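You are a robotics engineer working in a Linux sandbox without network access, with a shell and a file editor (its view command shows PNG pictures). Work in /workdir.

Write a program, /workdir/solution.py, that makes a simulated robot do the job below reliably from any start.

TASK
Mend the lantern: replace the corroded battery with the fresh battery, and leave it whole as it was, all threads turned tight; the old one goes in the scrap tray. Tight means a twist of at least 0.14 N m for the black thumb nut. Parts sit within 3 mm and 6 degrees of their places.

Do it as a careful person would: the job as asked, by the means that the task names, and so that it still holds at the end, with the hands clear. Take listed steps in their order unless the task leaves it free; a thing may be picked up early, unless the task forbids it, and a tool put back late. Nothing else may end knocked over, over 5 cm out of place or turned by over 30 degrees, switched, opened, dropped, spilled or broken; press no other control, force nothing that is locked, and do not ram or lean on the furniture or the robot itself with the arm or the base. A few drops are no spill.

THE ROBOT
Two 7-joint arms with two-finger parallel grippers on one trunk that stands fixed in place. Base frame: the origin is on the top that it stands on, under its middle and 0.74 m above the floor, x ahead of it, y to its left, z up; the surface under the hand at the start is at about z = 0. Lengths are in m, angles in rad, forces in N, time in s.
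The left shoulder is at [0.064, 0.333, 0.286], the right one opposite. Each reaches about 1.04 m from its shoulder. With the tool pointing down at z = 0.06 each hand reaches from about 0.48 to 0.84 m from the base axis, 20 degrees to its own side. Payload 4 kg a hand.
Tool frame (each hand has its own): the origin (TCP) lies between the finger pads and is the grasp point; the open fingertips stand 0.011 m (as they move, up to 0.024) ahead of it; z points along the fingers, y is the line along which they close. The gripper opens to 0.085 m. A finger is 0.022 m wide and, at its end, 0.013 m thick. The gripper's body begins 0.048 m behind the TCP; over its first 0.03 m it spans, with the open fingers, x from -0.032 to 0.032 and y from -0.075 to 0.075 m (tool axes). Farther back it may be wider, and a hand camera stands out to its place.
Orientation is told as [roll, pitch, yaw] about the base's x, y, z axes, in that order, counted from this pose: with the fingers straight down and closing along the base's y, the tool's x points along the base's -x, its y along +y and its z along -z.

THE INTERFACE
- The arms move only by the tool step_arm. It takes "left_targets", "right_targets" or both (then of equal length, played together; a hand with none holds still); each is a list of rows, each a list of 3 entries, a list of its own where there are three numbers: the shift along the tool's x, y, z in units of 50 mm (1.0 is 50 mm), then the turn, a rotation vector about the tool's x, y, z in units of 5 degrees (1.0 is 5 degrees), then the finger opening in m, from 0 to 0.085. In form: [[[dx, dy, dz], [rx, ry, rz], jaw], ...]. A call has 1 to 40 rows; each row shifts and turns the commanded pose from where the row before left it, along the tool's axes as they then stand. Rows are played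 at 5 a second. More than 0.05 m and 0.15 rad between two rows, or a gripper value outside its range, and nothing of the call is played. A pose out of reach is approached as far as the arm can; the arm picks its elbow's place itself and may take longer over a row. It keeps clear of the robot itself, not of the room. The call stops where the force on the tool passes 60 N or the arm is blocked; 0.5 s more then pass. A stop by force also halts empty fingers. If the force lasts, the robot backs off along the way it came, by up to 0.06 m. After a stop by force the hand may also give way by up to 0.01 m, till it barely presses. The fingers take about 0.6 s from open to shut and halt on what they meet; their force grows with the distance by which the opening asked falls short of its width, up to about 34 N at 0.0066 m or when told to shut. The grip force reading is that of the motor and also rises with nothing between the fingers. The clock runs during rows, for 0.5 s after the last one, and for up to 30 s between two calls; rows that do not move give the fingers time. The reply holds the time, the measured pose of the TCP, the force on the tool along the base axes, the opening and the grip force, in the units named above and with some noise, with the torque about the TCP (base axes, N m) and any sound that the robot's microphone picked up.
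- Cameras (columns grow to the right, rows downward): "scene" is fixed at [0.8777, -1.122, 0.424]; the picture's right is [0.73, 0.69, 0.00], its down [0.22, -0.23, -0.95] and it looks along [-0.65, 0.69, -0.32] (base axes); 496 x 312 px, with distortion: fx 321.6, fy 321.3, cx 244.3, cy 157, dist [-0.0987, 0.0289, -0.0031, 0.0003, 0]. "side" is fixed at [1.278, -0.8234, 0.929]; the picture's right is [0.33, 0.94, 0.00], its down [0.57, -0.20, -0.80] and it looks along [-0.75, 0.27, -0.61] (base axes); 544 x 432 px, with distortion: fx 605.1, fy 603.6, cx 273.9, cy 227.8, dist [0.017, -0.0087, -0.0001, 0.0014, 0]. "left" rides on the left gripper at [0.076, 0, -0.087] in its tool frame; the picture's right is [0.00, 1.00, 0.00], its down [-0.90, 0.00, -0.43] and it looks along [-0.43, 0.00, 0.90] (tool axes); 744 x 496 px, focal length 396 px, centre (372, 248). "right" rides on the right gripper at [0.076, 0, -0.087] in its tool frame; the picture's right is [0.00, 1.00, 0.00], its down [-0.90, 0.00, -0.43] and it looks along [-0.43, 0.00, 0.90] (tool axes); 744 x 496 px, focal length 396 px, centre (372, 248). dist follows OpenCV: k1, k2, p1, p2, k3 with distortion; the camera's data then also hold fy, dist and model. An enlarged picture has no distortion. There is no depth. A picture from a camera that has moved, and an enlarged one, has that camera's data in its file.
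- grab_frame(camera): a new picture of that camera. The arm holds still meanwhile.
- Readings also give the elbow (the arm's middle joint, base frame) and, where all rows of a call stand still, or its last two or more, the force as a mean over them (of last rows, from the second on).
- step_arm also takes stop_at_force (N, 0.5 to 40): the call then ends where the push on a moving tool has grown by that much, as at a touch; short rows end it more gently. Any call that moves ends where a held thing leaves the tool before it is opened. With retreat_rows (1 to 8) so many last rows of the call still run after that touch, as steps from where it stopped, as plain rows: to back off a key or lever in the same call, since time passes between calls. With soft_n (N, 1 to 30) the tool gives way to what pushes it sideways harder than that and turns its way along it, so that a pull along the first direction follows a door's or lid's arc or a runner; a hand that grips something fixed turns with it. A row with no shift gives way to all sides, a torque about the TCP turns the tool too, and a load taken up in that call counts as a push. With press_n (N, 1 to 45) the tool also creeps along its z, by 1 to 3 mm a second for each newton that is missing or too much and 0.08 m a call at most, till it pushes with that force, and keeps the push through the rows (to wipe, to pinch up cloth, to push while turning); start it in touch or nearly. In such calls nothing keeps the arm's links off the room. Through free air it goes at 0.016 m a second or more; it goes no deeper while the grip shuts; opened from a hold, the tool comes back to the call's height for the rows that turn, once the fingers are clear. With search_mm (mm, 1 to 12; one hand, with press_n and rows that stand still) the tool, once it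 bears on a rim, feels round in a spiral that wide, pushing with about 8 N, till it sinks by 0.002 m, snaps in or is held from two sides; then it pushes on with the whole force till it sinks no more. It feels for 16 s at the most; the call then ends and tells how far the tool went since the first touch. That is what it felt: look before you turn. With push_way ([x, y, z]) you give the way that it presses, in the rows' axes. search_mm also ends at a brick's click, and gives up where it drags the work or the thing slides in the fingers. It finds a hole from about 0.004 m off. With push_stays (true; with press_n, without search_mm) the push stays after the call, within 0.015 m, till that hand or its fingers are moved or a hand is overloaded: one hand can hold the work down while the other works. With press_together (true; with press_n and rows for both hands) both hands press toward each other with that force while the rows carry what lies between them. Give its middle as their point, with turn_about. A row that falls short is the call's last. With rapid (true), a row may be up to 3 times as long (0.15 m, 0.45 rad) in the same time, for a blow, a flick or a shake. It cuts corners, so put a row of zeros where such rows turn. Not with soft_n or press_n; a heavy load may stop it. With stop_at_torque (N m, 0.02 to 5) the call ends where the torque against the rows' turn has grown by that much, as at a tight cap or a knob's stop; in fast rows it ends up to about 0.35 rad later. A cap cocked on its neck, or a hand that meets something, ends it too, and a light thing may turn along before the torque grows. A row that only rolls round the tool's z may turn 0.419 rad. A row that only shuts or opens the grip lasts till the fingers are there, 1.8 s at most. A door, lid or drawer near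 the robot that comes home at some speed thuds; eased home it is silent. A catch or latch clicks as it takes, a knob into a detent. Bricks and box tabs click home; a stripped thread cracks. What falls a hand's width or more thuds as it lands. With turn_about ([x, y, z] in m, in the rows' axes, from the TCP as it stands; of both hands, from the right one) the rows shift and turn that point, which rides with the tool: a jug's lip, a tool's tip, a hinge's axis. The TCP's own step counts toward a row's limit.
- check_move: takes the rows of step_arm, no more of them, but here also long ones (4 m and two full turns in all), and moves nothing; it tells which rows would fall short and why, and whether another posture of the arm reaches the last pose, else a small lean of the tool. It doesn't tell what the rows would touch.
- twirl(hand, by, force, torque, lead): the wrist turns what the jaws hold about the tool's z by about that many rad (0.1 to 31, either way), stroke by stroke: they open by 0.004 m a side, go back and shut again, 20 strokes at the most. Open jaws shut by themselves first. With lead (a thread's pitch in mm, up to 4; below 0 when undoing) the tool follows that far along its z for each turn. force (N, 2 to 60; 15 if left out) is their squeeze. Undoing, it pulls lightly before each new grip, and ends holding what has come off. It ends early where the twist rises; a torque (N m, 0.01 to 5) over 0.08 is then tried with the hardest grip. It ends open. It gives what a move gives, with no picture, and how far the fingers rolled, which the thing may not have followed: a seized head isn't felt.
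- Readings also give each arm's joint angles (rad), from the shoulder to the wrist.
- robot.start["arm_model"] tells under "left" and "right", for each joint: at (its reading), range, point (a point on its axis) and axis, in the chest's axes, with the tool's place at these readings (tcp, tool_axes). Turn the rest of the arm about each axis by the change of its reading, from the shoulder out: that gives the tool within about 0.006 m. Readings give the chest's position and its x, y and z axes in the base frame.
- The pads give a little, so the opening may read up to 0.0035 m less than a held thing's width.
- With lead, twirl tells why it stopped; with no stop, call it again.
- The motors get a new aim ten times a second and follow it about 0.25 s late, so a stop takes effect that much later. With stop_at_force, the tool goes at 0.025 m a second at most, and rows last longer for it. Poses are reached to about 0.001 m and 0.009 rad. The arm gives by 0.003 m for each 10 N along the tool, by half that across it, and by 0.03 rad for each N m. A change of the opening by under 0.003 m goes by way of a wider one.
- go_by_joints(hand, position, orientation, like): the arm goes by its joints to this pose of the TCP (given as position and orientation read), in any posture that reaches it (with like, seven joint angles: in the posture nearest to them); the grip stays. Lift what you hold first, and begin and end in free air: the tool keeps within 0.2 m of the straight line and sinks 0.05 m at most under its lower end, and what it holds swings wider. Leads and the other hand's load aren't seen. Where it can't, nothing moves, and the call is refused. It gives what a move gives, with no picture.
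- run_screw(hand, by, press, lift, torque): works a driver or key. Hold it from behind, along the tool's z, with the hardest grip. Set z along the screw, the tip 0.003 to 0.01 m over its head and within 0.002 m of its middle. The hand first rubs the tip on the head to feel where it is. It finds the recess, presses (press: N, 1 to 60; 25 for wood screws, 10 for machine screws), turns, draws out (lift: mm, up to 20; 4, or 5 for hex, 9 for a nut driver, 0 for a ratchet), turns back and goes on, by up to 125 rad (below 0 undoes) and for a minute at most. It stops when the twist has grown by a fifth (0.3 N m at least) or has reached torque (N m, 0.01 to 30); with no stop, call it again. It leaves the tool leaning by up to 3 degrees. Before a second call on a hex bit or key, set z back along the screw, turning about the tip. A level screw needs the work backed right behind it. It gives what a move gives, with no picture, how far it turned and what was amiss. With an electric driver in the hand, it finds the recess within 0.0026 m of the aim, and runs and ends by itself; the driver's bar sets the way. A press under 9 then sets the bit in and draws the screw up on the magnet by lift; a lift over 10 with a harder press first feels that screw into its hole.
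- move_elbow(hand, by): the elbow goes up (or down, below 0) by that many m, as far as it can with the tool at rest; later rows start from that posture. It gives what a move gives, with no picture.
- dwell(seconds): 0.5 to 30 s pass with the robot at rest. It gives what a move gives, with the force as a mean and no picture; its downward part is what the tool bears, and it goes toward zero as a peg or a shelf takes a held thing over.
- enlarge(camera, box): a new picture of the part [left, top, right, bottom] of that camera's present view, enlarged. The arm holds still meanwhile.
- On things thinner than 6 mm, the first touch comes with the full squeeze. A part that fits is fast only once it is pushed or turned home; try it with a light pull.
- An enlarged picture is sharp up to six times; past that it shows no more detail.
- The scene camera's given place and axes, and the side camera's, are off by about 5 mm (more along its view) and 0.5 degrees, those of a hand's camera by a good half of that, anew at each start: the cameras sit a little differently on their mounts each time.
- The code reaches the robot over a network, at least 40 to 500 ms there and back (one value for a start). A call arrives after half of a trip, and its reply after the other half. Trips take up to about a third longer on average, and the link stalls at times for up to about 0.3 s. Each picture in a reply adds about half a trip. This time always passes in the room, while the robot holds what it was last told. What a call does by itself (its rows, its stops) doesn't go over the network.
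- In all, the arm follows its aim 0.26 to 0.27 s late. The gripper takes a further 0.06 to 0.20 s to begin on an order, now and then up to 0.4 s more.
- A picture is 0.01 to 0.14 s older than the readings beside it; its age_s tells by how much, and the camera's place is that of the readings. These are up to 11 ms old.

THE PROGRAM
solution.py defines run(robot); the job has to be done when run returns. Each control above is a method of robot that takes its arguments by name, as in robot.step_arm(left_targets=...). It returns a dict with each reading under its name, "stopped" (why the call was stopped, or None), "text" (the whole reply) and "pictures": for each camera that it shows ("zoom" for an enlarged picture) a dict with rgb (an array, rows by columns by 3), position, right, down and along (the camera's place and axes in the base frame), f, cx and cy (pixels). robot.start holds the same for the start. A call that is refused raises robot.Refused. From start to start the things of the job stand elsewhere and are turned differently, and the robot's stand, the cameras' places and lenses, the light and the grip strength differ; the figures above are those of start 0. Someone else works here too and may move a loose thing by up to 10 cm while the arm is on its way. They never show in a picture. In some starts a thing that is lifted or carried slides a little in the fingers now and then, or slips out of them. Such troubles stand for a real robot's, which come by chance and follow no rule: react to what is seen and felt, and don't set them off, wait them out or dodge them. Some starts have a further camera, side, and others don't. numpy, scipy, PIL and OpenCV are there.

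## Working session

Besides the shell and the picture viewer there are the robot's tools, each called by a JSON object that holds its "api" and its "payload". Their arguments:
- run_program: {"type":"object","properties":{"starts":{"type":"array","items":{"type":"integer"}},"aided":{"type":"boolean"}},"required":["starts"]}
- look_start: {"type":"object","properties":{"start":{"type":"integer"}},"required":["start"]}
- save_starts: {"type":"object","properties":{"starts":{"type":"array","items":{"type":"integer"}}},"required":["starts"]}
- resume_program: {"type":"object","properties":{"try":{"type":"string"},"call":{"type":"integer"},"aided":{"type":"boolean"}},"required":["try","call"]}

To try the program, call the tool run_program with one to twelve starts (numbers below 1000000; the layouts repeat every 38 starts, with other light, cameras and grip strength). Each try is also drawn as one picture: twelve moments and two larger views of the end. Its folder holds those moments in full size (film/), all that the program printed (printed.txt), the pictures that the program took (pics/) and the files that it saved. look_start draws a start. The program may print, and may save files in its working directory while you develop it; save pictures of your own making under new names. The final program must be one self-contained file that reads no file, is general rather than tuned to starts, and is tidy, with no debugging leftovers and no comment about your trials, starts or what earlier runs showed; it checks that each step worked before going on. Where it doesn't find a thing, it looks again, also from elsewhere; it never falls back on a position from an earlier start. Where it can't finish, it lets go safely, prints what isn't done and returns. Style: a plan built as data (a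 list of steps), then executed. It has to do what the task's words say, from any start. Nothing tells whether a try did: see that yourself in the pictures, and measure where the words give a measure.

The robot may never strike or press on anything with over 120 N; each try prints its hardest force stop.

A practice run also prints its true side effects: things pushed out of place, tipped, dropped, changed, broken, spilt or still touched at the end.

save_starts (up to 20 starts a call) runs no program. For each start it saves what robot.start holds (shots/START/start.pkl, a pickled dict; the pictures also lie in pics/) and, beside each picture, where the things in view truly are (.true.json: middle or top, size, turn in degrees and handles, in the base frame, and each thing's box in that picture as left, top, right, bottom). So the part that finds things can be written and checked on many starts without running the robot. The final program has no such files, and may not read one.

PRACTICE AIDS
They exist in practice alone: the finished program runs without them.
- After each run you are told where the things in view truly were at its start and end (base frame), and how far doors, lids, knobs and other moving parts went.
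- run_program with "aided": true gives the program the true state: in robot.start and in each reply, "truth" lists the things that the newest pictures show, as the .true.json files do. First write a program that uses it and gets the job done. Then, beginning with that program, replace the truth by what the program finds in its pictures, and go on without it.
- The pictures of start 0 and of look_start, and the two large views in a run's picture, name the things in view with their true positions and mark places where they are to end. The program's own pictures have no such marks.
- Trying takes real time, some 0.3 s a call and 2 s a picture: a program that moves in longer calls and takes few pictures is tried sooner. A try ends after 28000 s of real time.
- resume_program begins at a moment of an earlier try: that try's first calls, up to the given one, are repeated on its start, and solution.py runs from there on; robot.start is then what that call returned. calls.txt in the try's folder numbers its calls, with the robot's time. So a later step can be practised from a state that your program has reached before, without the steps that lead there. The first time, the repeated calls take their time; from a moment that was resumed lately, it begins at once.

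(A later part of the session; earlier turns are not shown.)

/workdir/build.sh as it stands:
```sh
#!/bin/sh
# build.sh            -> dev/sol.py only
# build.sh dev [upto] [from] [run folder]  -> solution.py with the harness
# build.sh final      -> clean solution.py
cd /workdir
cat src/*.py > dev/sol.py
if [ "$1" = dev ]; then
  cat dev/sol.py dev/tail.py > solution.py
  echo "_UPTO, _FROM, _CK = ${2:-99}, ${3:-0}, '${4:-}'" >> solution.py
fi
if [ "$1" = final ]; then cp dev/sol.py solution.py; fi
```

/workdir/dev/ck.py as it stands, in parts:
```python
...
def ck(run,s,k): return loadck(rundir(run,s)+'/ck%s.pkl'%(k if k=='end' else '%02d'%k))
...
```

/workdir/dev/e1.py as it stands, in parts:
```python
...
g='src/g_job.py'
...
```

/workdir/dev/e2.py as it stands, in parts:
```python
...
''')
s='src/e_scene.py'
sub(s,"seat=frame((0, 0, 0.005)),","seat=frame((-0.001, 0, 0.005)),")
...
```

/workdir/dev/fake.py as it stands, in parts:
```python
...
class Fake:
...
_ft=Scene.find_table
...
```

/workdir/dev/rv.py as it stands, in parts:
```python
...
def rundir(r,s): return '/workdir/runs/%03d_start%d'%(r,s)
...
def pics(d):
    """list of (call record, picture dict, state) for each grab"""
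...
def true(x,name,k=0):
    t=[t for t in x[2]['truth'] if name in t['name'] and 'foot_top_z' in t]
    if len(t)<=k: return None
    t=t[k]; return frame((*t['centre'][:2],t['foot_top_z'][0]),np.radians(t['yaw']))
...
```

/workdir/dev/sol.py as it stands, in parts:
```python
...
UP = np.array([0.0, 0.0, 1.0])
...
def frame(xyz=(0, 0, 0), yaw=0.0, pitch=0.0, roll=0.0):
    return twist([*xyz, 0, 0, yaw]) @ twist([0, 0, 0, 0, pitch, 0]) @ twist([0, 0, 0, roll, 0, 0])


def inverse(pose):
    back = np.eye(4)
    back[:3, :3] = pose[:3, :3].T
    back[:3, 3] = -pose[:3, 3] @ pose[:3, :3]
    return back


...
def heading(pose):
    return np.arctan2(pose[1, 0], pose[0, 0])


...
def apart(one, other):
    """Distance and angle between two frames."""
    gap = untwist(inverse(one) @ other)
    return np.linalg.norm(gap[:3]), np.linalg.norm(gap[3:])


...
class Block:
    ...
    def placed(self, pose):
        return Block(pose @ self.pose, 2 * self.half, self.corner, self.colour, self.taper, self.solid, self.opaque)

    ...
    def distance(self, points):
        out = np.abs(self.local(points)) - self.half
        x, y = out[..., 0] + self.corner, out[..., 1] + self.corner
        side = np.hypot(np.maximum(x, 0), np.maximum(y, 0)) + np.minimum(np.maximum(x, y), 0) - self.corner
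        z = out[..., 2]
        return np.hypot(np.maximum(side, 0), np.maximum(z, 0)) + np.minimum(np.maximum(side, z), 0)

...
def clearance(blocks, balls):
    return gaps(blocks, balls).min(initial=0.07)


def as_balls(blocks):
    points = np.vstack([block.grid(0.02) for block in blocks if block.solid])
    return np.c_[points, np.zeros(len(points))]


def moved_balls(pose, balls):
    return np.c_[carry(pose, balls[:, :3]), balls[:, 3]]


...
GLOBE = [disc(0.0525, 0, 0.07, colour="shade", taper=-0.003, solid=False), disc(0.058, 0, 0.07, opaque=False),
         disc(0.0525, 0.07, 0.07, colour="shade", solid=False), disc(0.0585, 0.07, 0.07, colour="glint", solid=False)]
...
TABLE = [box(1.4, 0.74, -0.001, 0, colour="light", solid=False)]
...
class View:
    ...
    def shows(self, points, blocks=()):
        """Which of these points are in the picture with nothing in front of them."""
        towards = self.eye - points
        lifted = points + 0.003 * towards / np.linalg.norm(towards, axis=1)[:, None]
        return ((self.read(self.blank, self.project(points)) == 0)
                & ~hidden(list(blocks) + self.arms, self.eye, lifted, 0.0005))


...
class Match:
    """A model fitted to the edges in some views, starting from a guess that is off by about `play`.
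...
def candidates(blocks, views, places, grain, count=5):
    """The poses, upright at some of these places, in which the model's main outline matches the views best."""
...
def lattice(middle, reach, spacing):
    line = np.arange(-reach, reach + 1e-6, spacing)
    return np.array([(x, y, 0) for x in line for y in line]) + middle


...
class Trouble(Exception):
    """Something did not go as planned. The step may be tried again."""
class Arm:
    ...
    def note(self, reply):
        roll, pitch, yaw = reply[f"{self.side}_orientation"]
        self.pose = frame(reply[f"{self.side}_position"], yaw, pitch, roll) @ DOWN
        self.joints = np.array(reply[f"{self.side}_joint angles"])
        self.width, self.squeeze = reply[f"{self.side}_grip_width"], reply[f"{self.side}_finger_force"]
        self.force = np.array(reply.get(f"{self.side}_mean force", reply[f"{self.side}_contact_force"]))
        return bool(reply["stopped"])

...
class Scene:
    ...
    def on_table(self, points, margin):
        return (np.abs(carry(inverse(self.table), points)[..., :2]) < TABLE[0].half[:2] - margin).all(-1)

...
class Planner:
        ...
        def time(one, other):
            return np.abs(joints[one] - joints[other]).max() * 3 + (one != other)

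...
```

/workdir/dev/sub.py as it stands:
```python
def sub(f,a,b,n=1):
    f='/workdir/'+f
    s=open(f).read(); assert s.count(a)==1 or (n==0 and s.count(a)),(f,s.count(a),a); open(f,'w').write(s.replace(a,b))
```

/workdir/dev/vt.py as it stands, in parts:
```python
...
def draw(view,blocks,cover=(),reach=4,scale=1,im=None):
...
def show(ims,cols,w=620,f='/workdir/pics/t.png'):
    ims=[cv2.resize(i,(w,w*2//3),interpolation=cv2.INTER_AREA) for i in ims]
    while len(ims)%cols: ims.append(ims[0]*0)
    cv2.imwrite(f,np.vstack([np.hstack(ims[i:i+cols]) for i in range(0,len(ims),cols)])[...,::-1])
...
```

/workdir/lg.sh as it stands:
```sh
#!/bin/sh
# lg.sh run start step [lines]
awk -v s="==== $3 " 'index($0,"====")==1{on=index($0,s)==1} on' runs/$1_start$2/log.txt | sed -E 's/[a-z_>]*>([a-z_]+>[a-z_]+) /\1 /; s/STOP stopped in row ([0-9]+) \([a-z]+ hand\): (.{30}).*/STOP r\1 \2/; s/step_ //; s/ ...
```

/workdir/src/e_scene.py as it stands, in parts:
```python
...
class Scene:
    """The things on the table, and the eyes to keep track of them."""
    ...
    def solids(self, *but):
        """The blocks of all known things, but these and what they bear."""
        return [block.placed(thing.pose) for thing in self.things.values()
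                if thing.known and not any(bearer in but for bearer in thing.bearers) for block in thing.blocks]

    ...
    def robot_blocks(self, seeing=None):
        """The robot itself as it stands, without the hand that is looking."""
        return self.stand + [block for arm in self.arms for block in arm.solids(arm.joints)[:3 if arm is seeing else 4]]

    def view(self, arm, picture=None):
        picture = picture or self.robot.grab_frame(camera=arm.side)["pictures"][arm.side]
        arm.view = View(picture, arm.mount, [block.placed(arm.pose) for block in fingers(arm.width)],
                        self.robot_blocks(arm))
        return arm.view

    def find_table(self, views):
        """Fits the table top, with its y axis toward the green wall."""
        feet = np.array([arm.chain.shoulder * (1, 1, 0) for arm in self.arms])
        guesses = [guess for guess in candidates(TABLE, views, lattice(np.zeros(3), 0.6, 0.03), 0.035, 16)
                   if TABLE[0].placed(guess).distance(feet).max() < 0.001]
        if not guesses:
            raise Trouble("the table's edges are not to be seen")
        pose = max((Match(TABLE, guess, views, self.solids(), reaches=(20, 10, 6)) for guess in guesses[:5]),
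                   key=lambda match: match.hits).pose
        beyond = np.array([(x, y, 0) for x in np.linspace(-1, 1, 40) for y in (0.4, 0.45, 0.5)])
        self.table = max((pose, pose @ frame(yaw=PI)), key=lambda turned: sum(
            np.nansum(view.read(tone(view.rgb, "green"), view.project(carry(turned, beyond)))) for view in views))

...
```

View /workdir/pics/t.png

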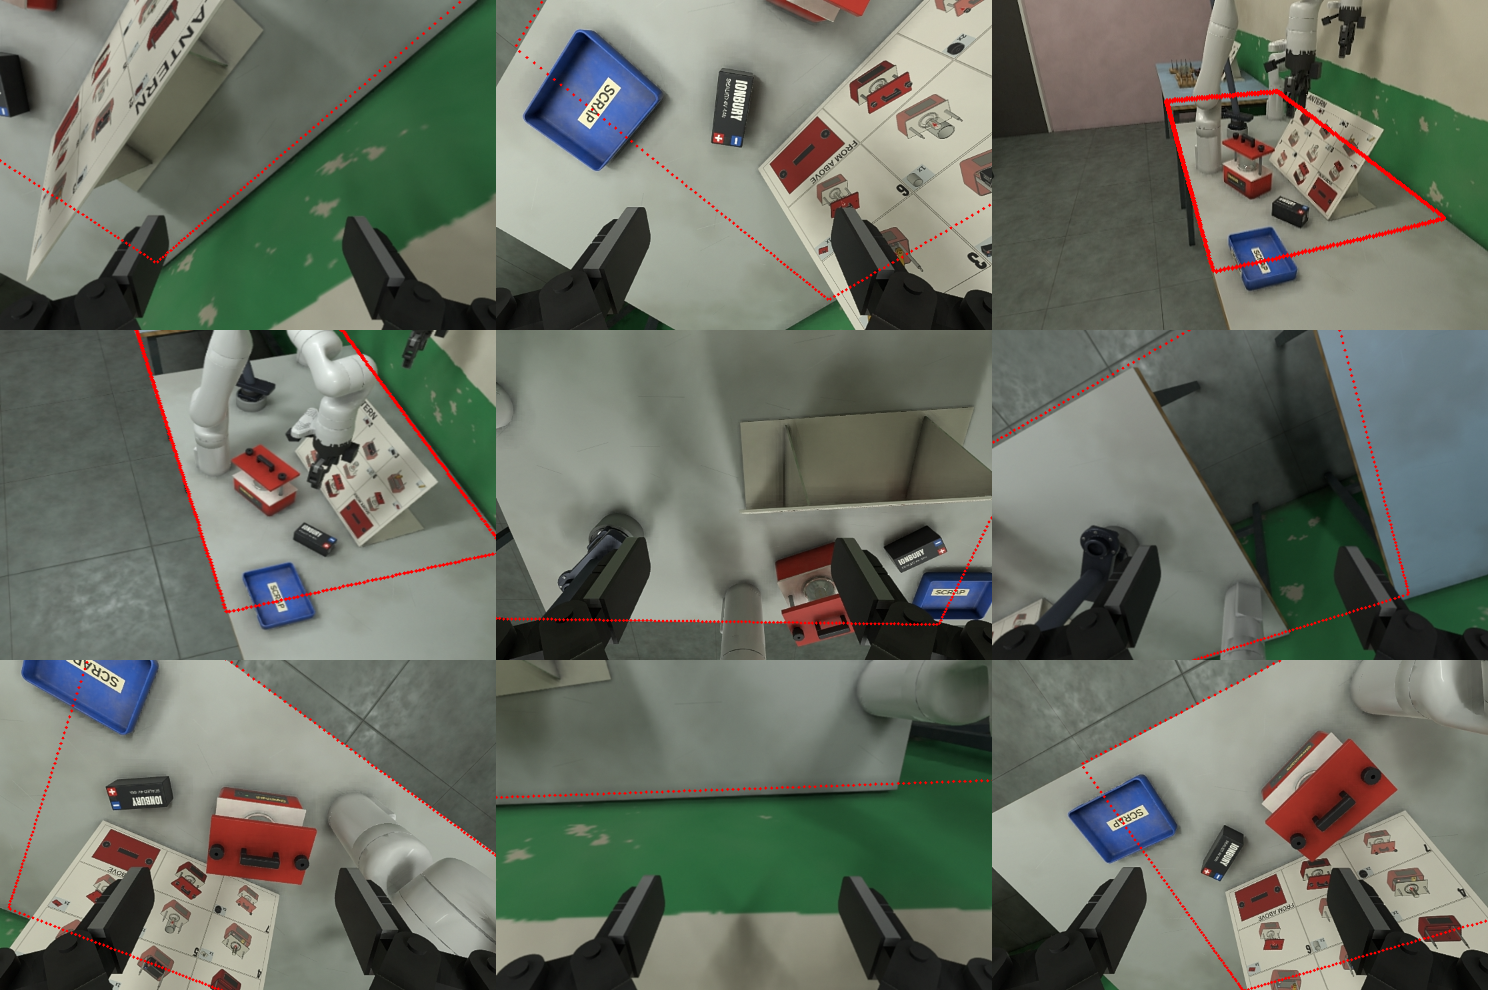

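```bash
cd /workdir/dev; cat > e3.py <<'E'
from sub import sub
sub('src/e_scene.py','''        guesses = [guess for guess in candidates(TABLE, views, lattice(np.zeros(3), 0.6, 0.03), 0.035, 16)
                   if TABLE[0].placed(guess).distance(feet).max() < 0.001]
        if not guesses:
            raise Trouble("the table's edges are not to be seen")
        pose = max((Match(TABLE, guess, views, self.solids(), reaches=(20, 10, 6)) for guess in guesses[:5]),
                   key=lambda match: match.hits).pose
''','''
        def best(guesses, reaches):
            matches = [Match(TABLE, guess, views, self.solids(), reaches=reaches) for guess in guesses
                       if TABLE[0].placed(guess).distance(feet).max() < 0.001]
            if not matches:
                raise Trouble("the table's edges are not to be seen")
            return max(matches, key=lambda match: match.worth).pose

        pose = best(candidates(TABLE, views, lattice(np.zeros(3), 0.6, 0.03), 0.035, 12), (20, 10, 6))
        pose = best([pose @ frame((slide, 0, 0)) for slide in np.arange(-0.6, 0.61, 0.03)], (16, 6))
''')
E
python e3.py; cd ..; ./build.sh; cd dev; cat > t3.py <<'E'
from ck import *
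from multiprocessing import Pool
import fake
def one(d):
    n=int(d.split('start')[1])
    try:
        P=pics(d); k=max(i for i,x in enumerate(P[:14]) if 'scan' in x[0]['where'] and 'survey' in x[0]['where'])+1
        k0=len([x for x in P[:5] if 'find_table' in x[0]['where']])
        s=Scene(fake.Fake(n)); V=[]
        for x in P[:k]:
            v=view(x); v.trued=False
            for a in s.arms: a.note(dict(x[2],stopped=None))
            cam=x[0]['args']['camera']; v.arms=s.robot_blocks(next((a for a in s.arms if a.side==cam),None)); V.append(v)
        o=[]; t0=time.time()
        for vs in (V[:k0],V):
            fake._ft(s,vs); q=inverse(s.table)[:3,3]; o.append('(%.3f %.3f) %.1f'%(q[0],q[1],np.degrees(heading(s.table))))
        print(d[-11:],k0,k,' -> '.join(o),'%.0fs'%(time.time()-t0),flush=True)
        return n,s.table
    except Exception as e: print(d,repr(e)); return n,None
D=sorted([d for r in('021','023','024','025','026') for d in glob.glob('/workdir/runs/%s_start*'%r)],key=lambda d:int(d.split('start')[1]))
with Pool(2) as p: R=p.map(one,D,1)
pickle.dump(R,open('tables.pkl','wb'))
E
python t3.py
```

```text
/023_start0 4 9 (-0.456 -0.077) -45.0 -> (-0.446 -0.085) -45.0 15s
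/021_start0 4 14 (-0.456 -0.078) -45.0 -> (-0.447 -0.084) -45.0 21s
/025_start0 4 9 (-0.456 -0.077) -45.1 -> (-0.446 -0.085) -45.0 14s
/025_start1 4 8 (-0.441 -0.072) -44.5 -> (-0.451 -0.078) -44.9 14s
/023_start2 4 10 (-0.448 -0.095) -45.3 -> (-0.449 -0.087) -45.4 26s
/025_start2 4 10 (-0.428 -0.098) -45.7 -> (-0.448 -0.086) -45.4 24s
/025_start3 4 9 (0.442 -0.086) -134.7 -> (0.457 -0.086) -134.9 17s
/025_start4 4 9 (-0.467 -0.102) -45.1 -> (-0.455 -0.084) -44.9 21s
/025_start5 4 9 (-0.472 -0.089) -44.7 -> (-0.451 -0.085) -44.7 16s
/023_start6 4 14 (-0.345 -0.080) -45.0 -> (-0.348 -0.082) -45.0 23s
/025_start7 4 9 (-0.456 -0.093) -45.1 -> (-0.450 -0.086) -45.1 17s
/023_start8 4 9 (-0.338 -0.090) -45.0 -> (-0.350 -0.090) -45.1 19s
/025_start9 4 9 (-0.378 -0.088) -45.3 -> (-0.345 -0.087) -45.5 23s
/026_start9 4 11 (-0.378 -0.088) -45.3 -> (-0.349 -0.087) -45.0 19s
025_start10 4 9 (-0.437 -0.085) -44.9 -> (-0.443 -0.082) -44.8 14s
025_start12 4 10 (-0.242 -0.090) -45.7 -> (-0.253 -0.085) -45.7 20s
021_start11 4 14 (0.018 -0.030) 90.0 -> (-0.002 -0.032) 89.8 27s
026_start12 4 9 (-0.242 -0.090) -45.7 -> (-0.253 -0.085) -45.2 22s
026_start13 4 8 (-0.468 -0.098) -45.8 -> (-0.453 -0.085) -45.1 19s
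024_start14 4 9 (0.221 -0.027) 90.2 -> (0.202 -0.033) 90.2 19s
026_start15 4 9 (-0.435 -0.100) -46.4 -> (-0.452 -0.088) -45.5 20s
026_start18 4 9 (-0.453 -0.086) -45.1 -> (-0.447 -0.085) -45.0 20s
024_start19 4 9 (-0.224 -0.023) 89.6 -> (-0.198 -0.030) 89.7 18s
024_start20 4 9 (-0.233 -0.286) -90.7 -> (-0.231 -0.278) -89.5 21s
026_start21 4 11 (-0.243 -0.080) -45.2 -> (-0.250 -0.085) -44.9 25s
024_start23 4 10 (0.191 -0.036) 90.3 -> (0.201 -0.032) 90.3 20s
026_start22 4 13 (-0.349 -0.087) -45.3 -> (-0.353 -0.085) -45.3 23s
024_start24 4 8 (-0.002 -0.031) 90.8 -> (-0.003 -0.030) 90.6 13s
026_start25 4 8 (-0.151 -0.090) -45.4 -> (-0.150 -0.087) -44.8 13s
024_start26 4 10 (-0.162 -0.026) 89.1 -> (-0.195 -0.032) 90.2 16s
024_start27 4 14 (-0.356 -0.092) -45.4 -> (-0.357 -0.085) -45.7 23s
026_start28 4 8 (-0.429 -0.107) -45.6 -> (-0.363 -0.085) -45.4 14s
024_start29 4 11 (-0.344 -0.071) -44.6 -> (-0.347 -0.080) -44.9 18s
021_start30 4 14 (-0.242 -0.087) -45.0 -> (-0.256 -0.084) -45.0 23s
024_start31 4 9 (-0.241 -0.076) -44.5 -> (-0.247 -0.086) -45.1 15s
024_start32 4 9 (0.209 -0.034) 90.0 -> (0.198 -0.031) 90.1 14s
024_start33 4 14 (0.197 -0.023) 89.0 -> (0.203 -0.033) 89.9 21s
024_start34 4 9 (-0.294 -0.135) 90.1 -> (-0.302 -0.135) 89.5 14s
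026_start35 4 10 (-0.337 -0.073) -45.1 -> (-0.350 -0.082) -45.0 16s
026_start36 4 10 (-0.442 -0.071) -43.5 -> (-0.347 -0.081) -44.8 17s
026_start37 4 9 (-0.418 -0.092) -45.5 -> (-0.444 -0.081) -44.8 14s
```

```bash
cd /workdir; grep -n "" runs/026_start25/calls.txt | sed -n '606,622p' | cut -c1-330; grep -h REFUSED runs/02[1-6]*/log.txt | cut -c1-150; ./lg.sh 026 25 18 400 | grep -E " J |TROUB|====" | head -40
```

```text
606:606 1541.5 s grab_frame
607:607 1542.6 s step_arm
608:608 1544.8 s step_arm
609:609 1544.8 s grab_frame
610:610 1548.1 s step_arm
611:611 1549.1 s step_arm
612:612 1550.1 s step_arm
613:613 1552.0 s step_arm
614:614 1555.3 s step_arm
615:615 1555.4 s grab_frame
616:616 1560.7 s step_arm
617:617 1564.1 s go_by_joints
618:618 1566.7 s go_by_joints
619:619 1569.0 s go_by_joints
620:620 1569.0 s grab_frame
621:621 1572.0 s go_by_joints
622:622 1572.0 s grab_frame
 616 REFUSED go_by_joints put_in>bring>put>travel>move>swing it found no way there; nothing moved
==== 18 screw on the first nut (call 597)
 598 t1526 J l move>swing (0.0638 -0.1147 0.2717) y0.88 w0.0336 F(-1.0 0.2 0.2) cpu1.4
 600 t1530 J l move>swing (0.0616 0.1204 0.4004) y0.88 w0.0336 F(-0.2 -0.7 0.5) cpu1.3
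 601 t1533 J l move>swing (-0.0818 0.1754 0.4001) y0.83 w0.0336 F(0.7 0.3 -1.4)
 602 t1536 J l move>swing (-0.2143 0.0305 0.1495) y0.83 w0.0336 F(-0.2 0.0 1.0)
!!!! TROUBLE the arm found no way [('put_in', 1512), ('bring', 1380), ('put', 1341), ('travel', 1143), ('move', 1134)]
==== 18 screw on the first nut (call 617)
 618 t1564 J l move>swing (-0.0804 0.1743 0.4002) y0.24 w0.0217 F(-0.3 0.3 -0.2) cpu1.2
 619 t1567 J l move>swing (0.0617 0.1196 0.3998) y0.88 w0.0217 F(0.6 0.0 -0.4)
 620 t1569 J l move>swing (0.0633 -0.1146 0.2715) y0.88 w0.0217 F(-0.1 1.6 -0.4)
 622 t1572 J l move>swing (-0.0143 -0.1206 0.1498) y0.61 w0.0217 F(-0.3 0.9 0.5) cpu1.2
 641 t1609 J l move>swing (-0.0146 -0.1198 0.1501) y0.60 w0.0216 F(-0.7 0.1 -0.1)
!!!! TROUBLE no grip takes the first nut to the lantern [('put_in', 1512), ('bring', 1382)]
==== 18 screw on the first nut (call 687)
 688 t1698 J l move>swing (0.0641 -0.1145 0.2723) y0.88 w0.0346 F(-0.2 0.0 0.2)
 690 t1701 J l move>swing (-0.0145 -0.1202 0.1502) y0.61 w0.0346 F(0.0 0.0 0.1)
 703 t1723 J l move>swing (-0.0145 -0.1205 0.1502) y0.61 w0.0220 F(-0.4 -0.5 0.0)
 765 t1831 J l move>swing (-0.0151 -0.1202 0.1505) y0.60 w0.0219 F(-0.2 -1.0 -0.1)
!!!! TROUBLE no grip takes the first nut to the lantern [('put_in', 1512), ('bring', 1382)]
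==== 18 screw on the first nut (call 772)
 773 t1854 J l move>swing (0.0634 -0.1146 0.2722) y0.88 w0.0337 F(0.3 -0.7 0.6)
 775 t1856 J l move>swing (-0.0162 -0.1208 0.1499) y0.60 w0.0337 F(-0.1 0.9 0.0)
 806 t1910 J l move>swing (-0.0149 -0.1206 0.1503) y0.60 w0.0220 F(0.2 -0.1 0.0)
!!!! TROUBLE no grip takes the first nut to the lantern [('put_in', 1512), ('bring', 1382)]
==== 18 screw on the first nut (call 851)
 852 t1999 J l move>swing (0.0639 -0.1142 0.2721) y0.88 w0.0343 F(-0.5 -0.3 0.1)
 854 t2002 J l move>swing (-0.0137 -0.1208 0.1500) y0.60 w0.0343 F(0.1 0.4 -0.3)
 903 t2087 J l move>swing (-0.0154 -0.1209 0.1505) y0.60 w0.0216 F(0.4 -1.3 -1.3)
!!!! TROUBLE no grip takes the first nut to the lantern [('put_in', 1512), ('bring', 1382)]
==== 18 screw on the first nut (call 928)
 929 t2142 J l move>swing (0.0636 -0.1145 0.2719) y0.88 w0.0338 F(0.0 0.1 -0.3)
 931 t2144 J l move>swing (-0.0151 -0.1187 0.1495) y0.61 w0.0338 F(-0.1 0.3 0.5)
```

```bash
cd /workdir/dev; cat > t4.py <<'E'
from ck import *
j=ck(26,9,15); s=j.scene; g=s.things['globe']; a=j.planner.worker
P=[x for x in pics(rundir(26,9)) if 436<x[0]['n']<470]
T=next(true(x,'globe') for x in P if true(x,'globe') is not None); print(T[:3,3])
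ims=[]
for x in P:
    v=view(x,a.mount if x[0]['args']['camera']=='right' else None)
    if not v.shows(T[None,:3,3]+0.07*UP)[0]: continue
    m=Match(GLOBE,T,[v],s.solids(g))
    places=lattice(g.pose[:3,3],0.15,g.grain)
    C=candidates(GLOBE,[v],places,g.grain)
    print(x[0]['n'],m.hits,m.shown,m.good,m.doubt[:2]*1000,fmt(m.pose,T),[round(apart(c,T)[0],3) for c in C],clearance(s.solids(g)+s.stand,moved_balls(m.pose,as_balls(GLOBE))),s.on_table(T[:3,3],0))
    ims.append(draw(v,[b.placed(m.pose) for b in GLOBE]))
show(ims[:6],3)
E
python t4.py
```

```text
[ 0.597 -0.548  0.   ]
437 142 162 True [0.045 0.036] d(-0.5 -0.1 0.0 mm, 0.0 0.0 0.3 deg) [np.float64(0.147), np.float64(0.128), np.float64(0.146), np.float64(0.117), np.float64(0.136)] 0.07 True
443 137 168 True [0.052 0.053] d(-0.2 -0.0 -0.0 mm, -0.0 -0.0 0.7 deg) [np.float64(0.176), np.float64(0.164), np.float64(0.181), np.float64(0.142), np.float64(0.172)] 0.07 True
447 102 132 True [0.093 0.095] d(-0.8 -0.7 -0.0 mm, 0.0 0.0 0.3 deg) [np.float64(0.188), np.float64(0.164), np.float64(0.174), np.float64(0.201), np.float64(0.219)] 0.07 True
456 50 58 True [0.409 0.438] d(-0.2 -0.6 -0.0 mm, 0.0 -0.0 15.2 deg) [np.float64(0.21), np.float64(0.227), np.float64(0.221), np.float64(0.268), np.float64(0.209)] 0.07 True
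```

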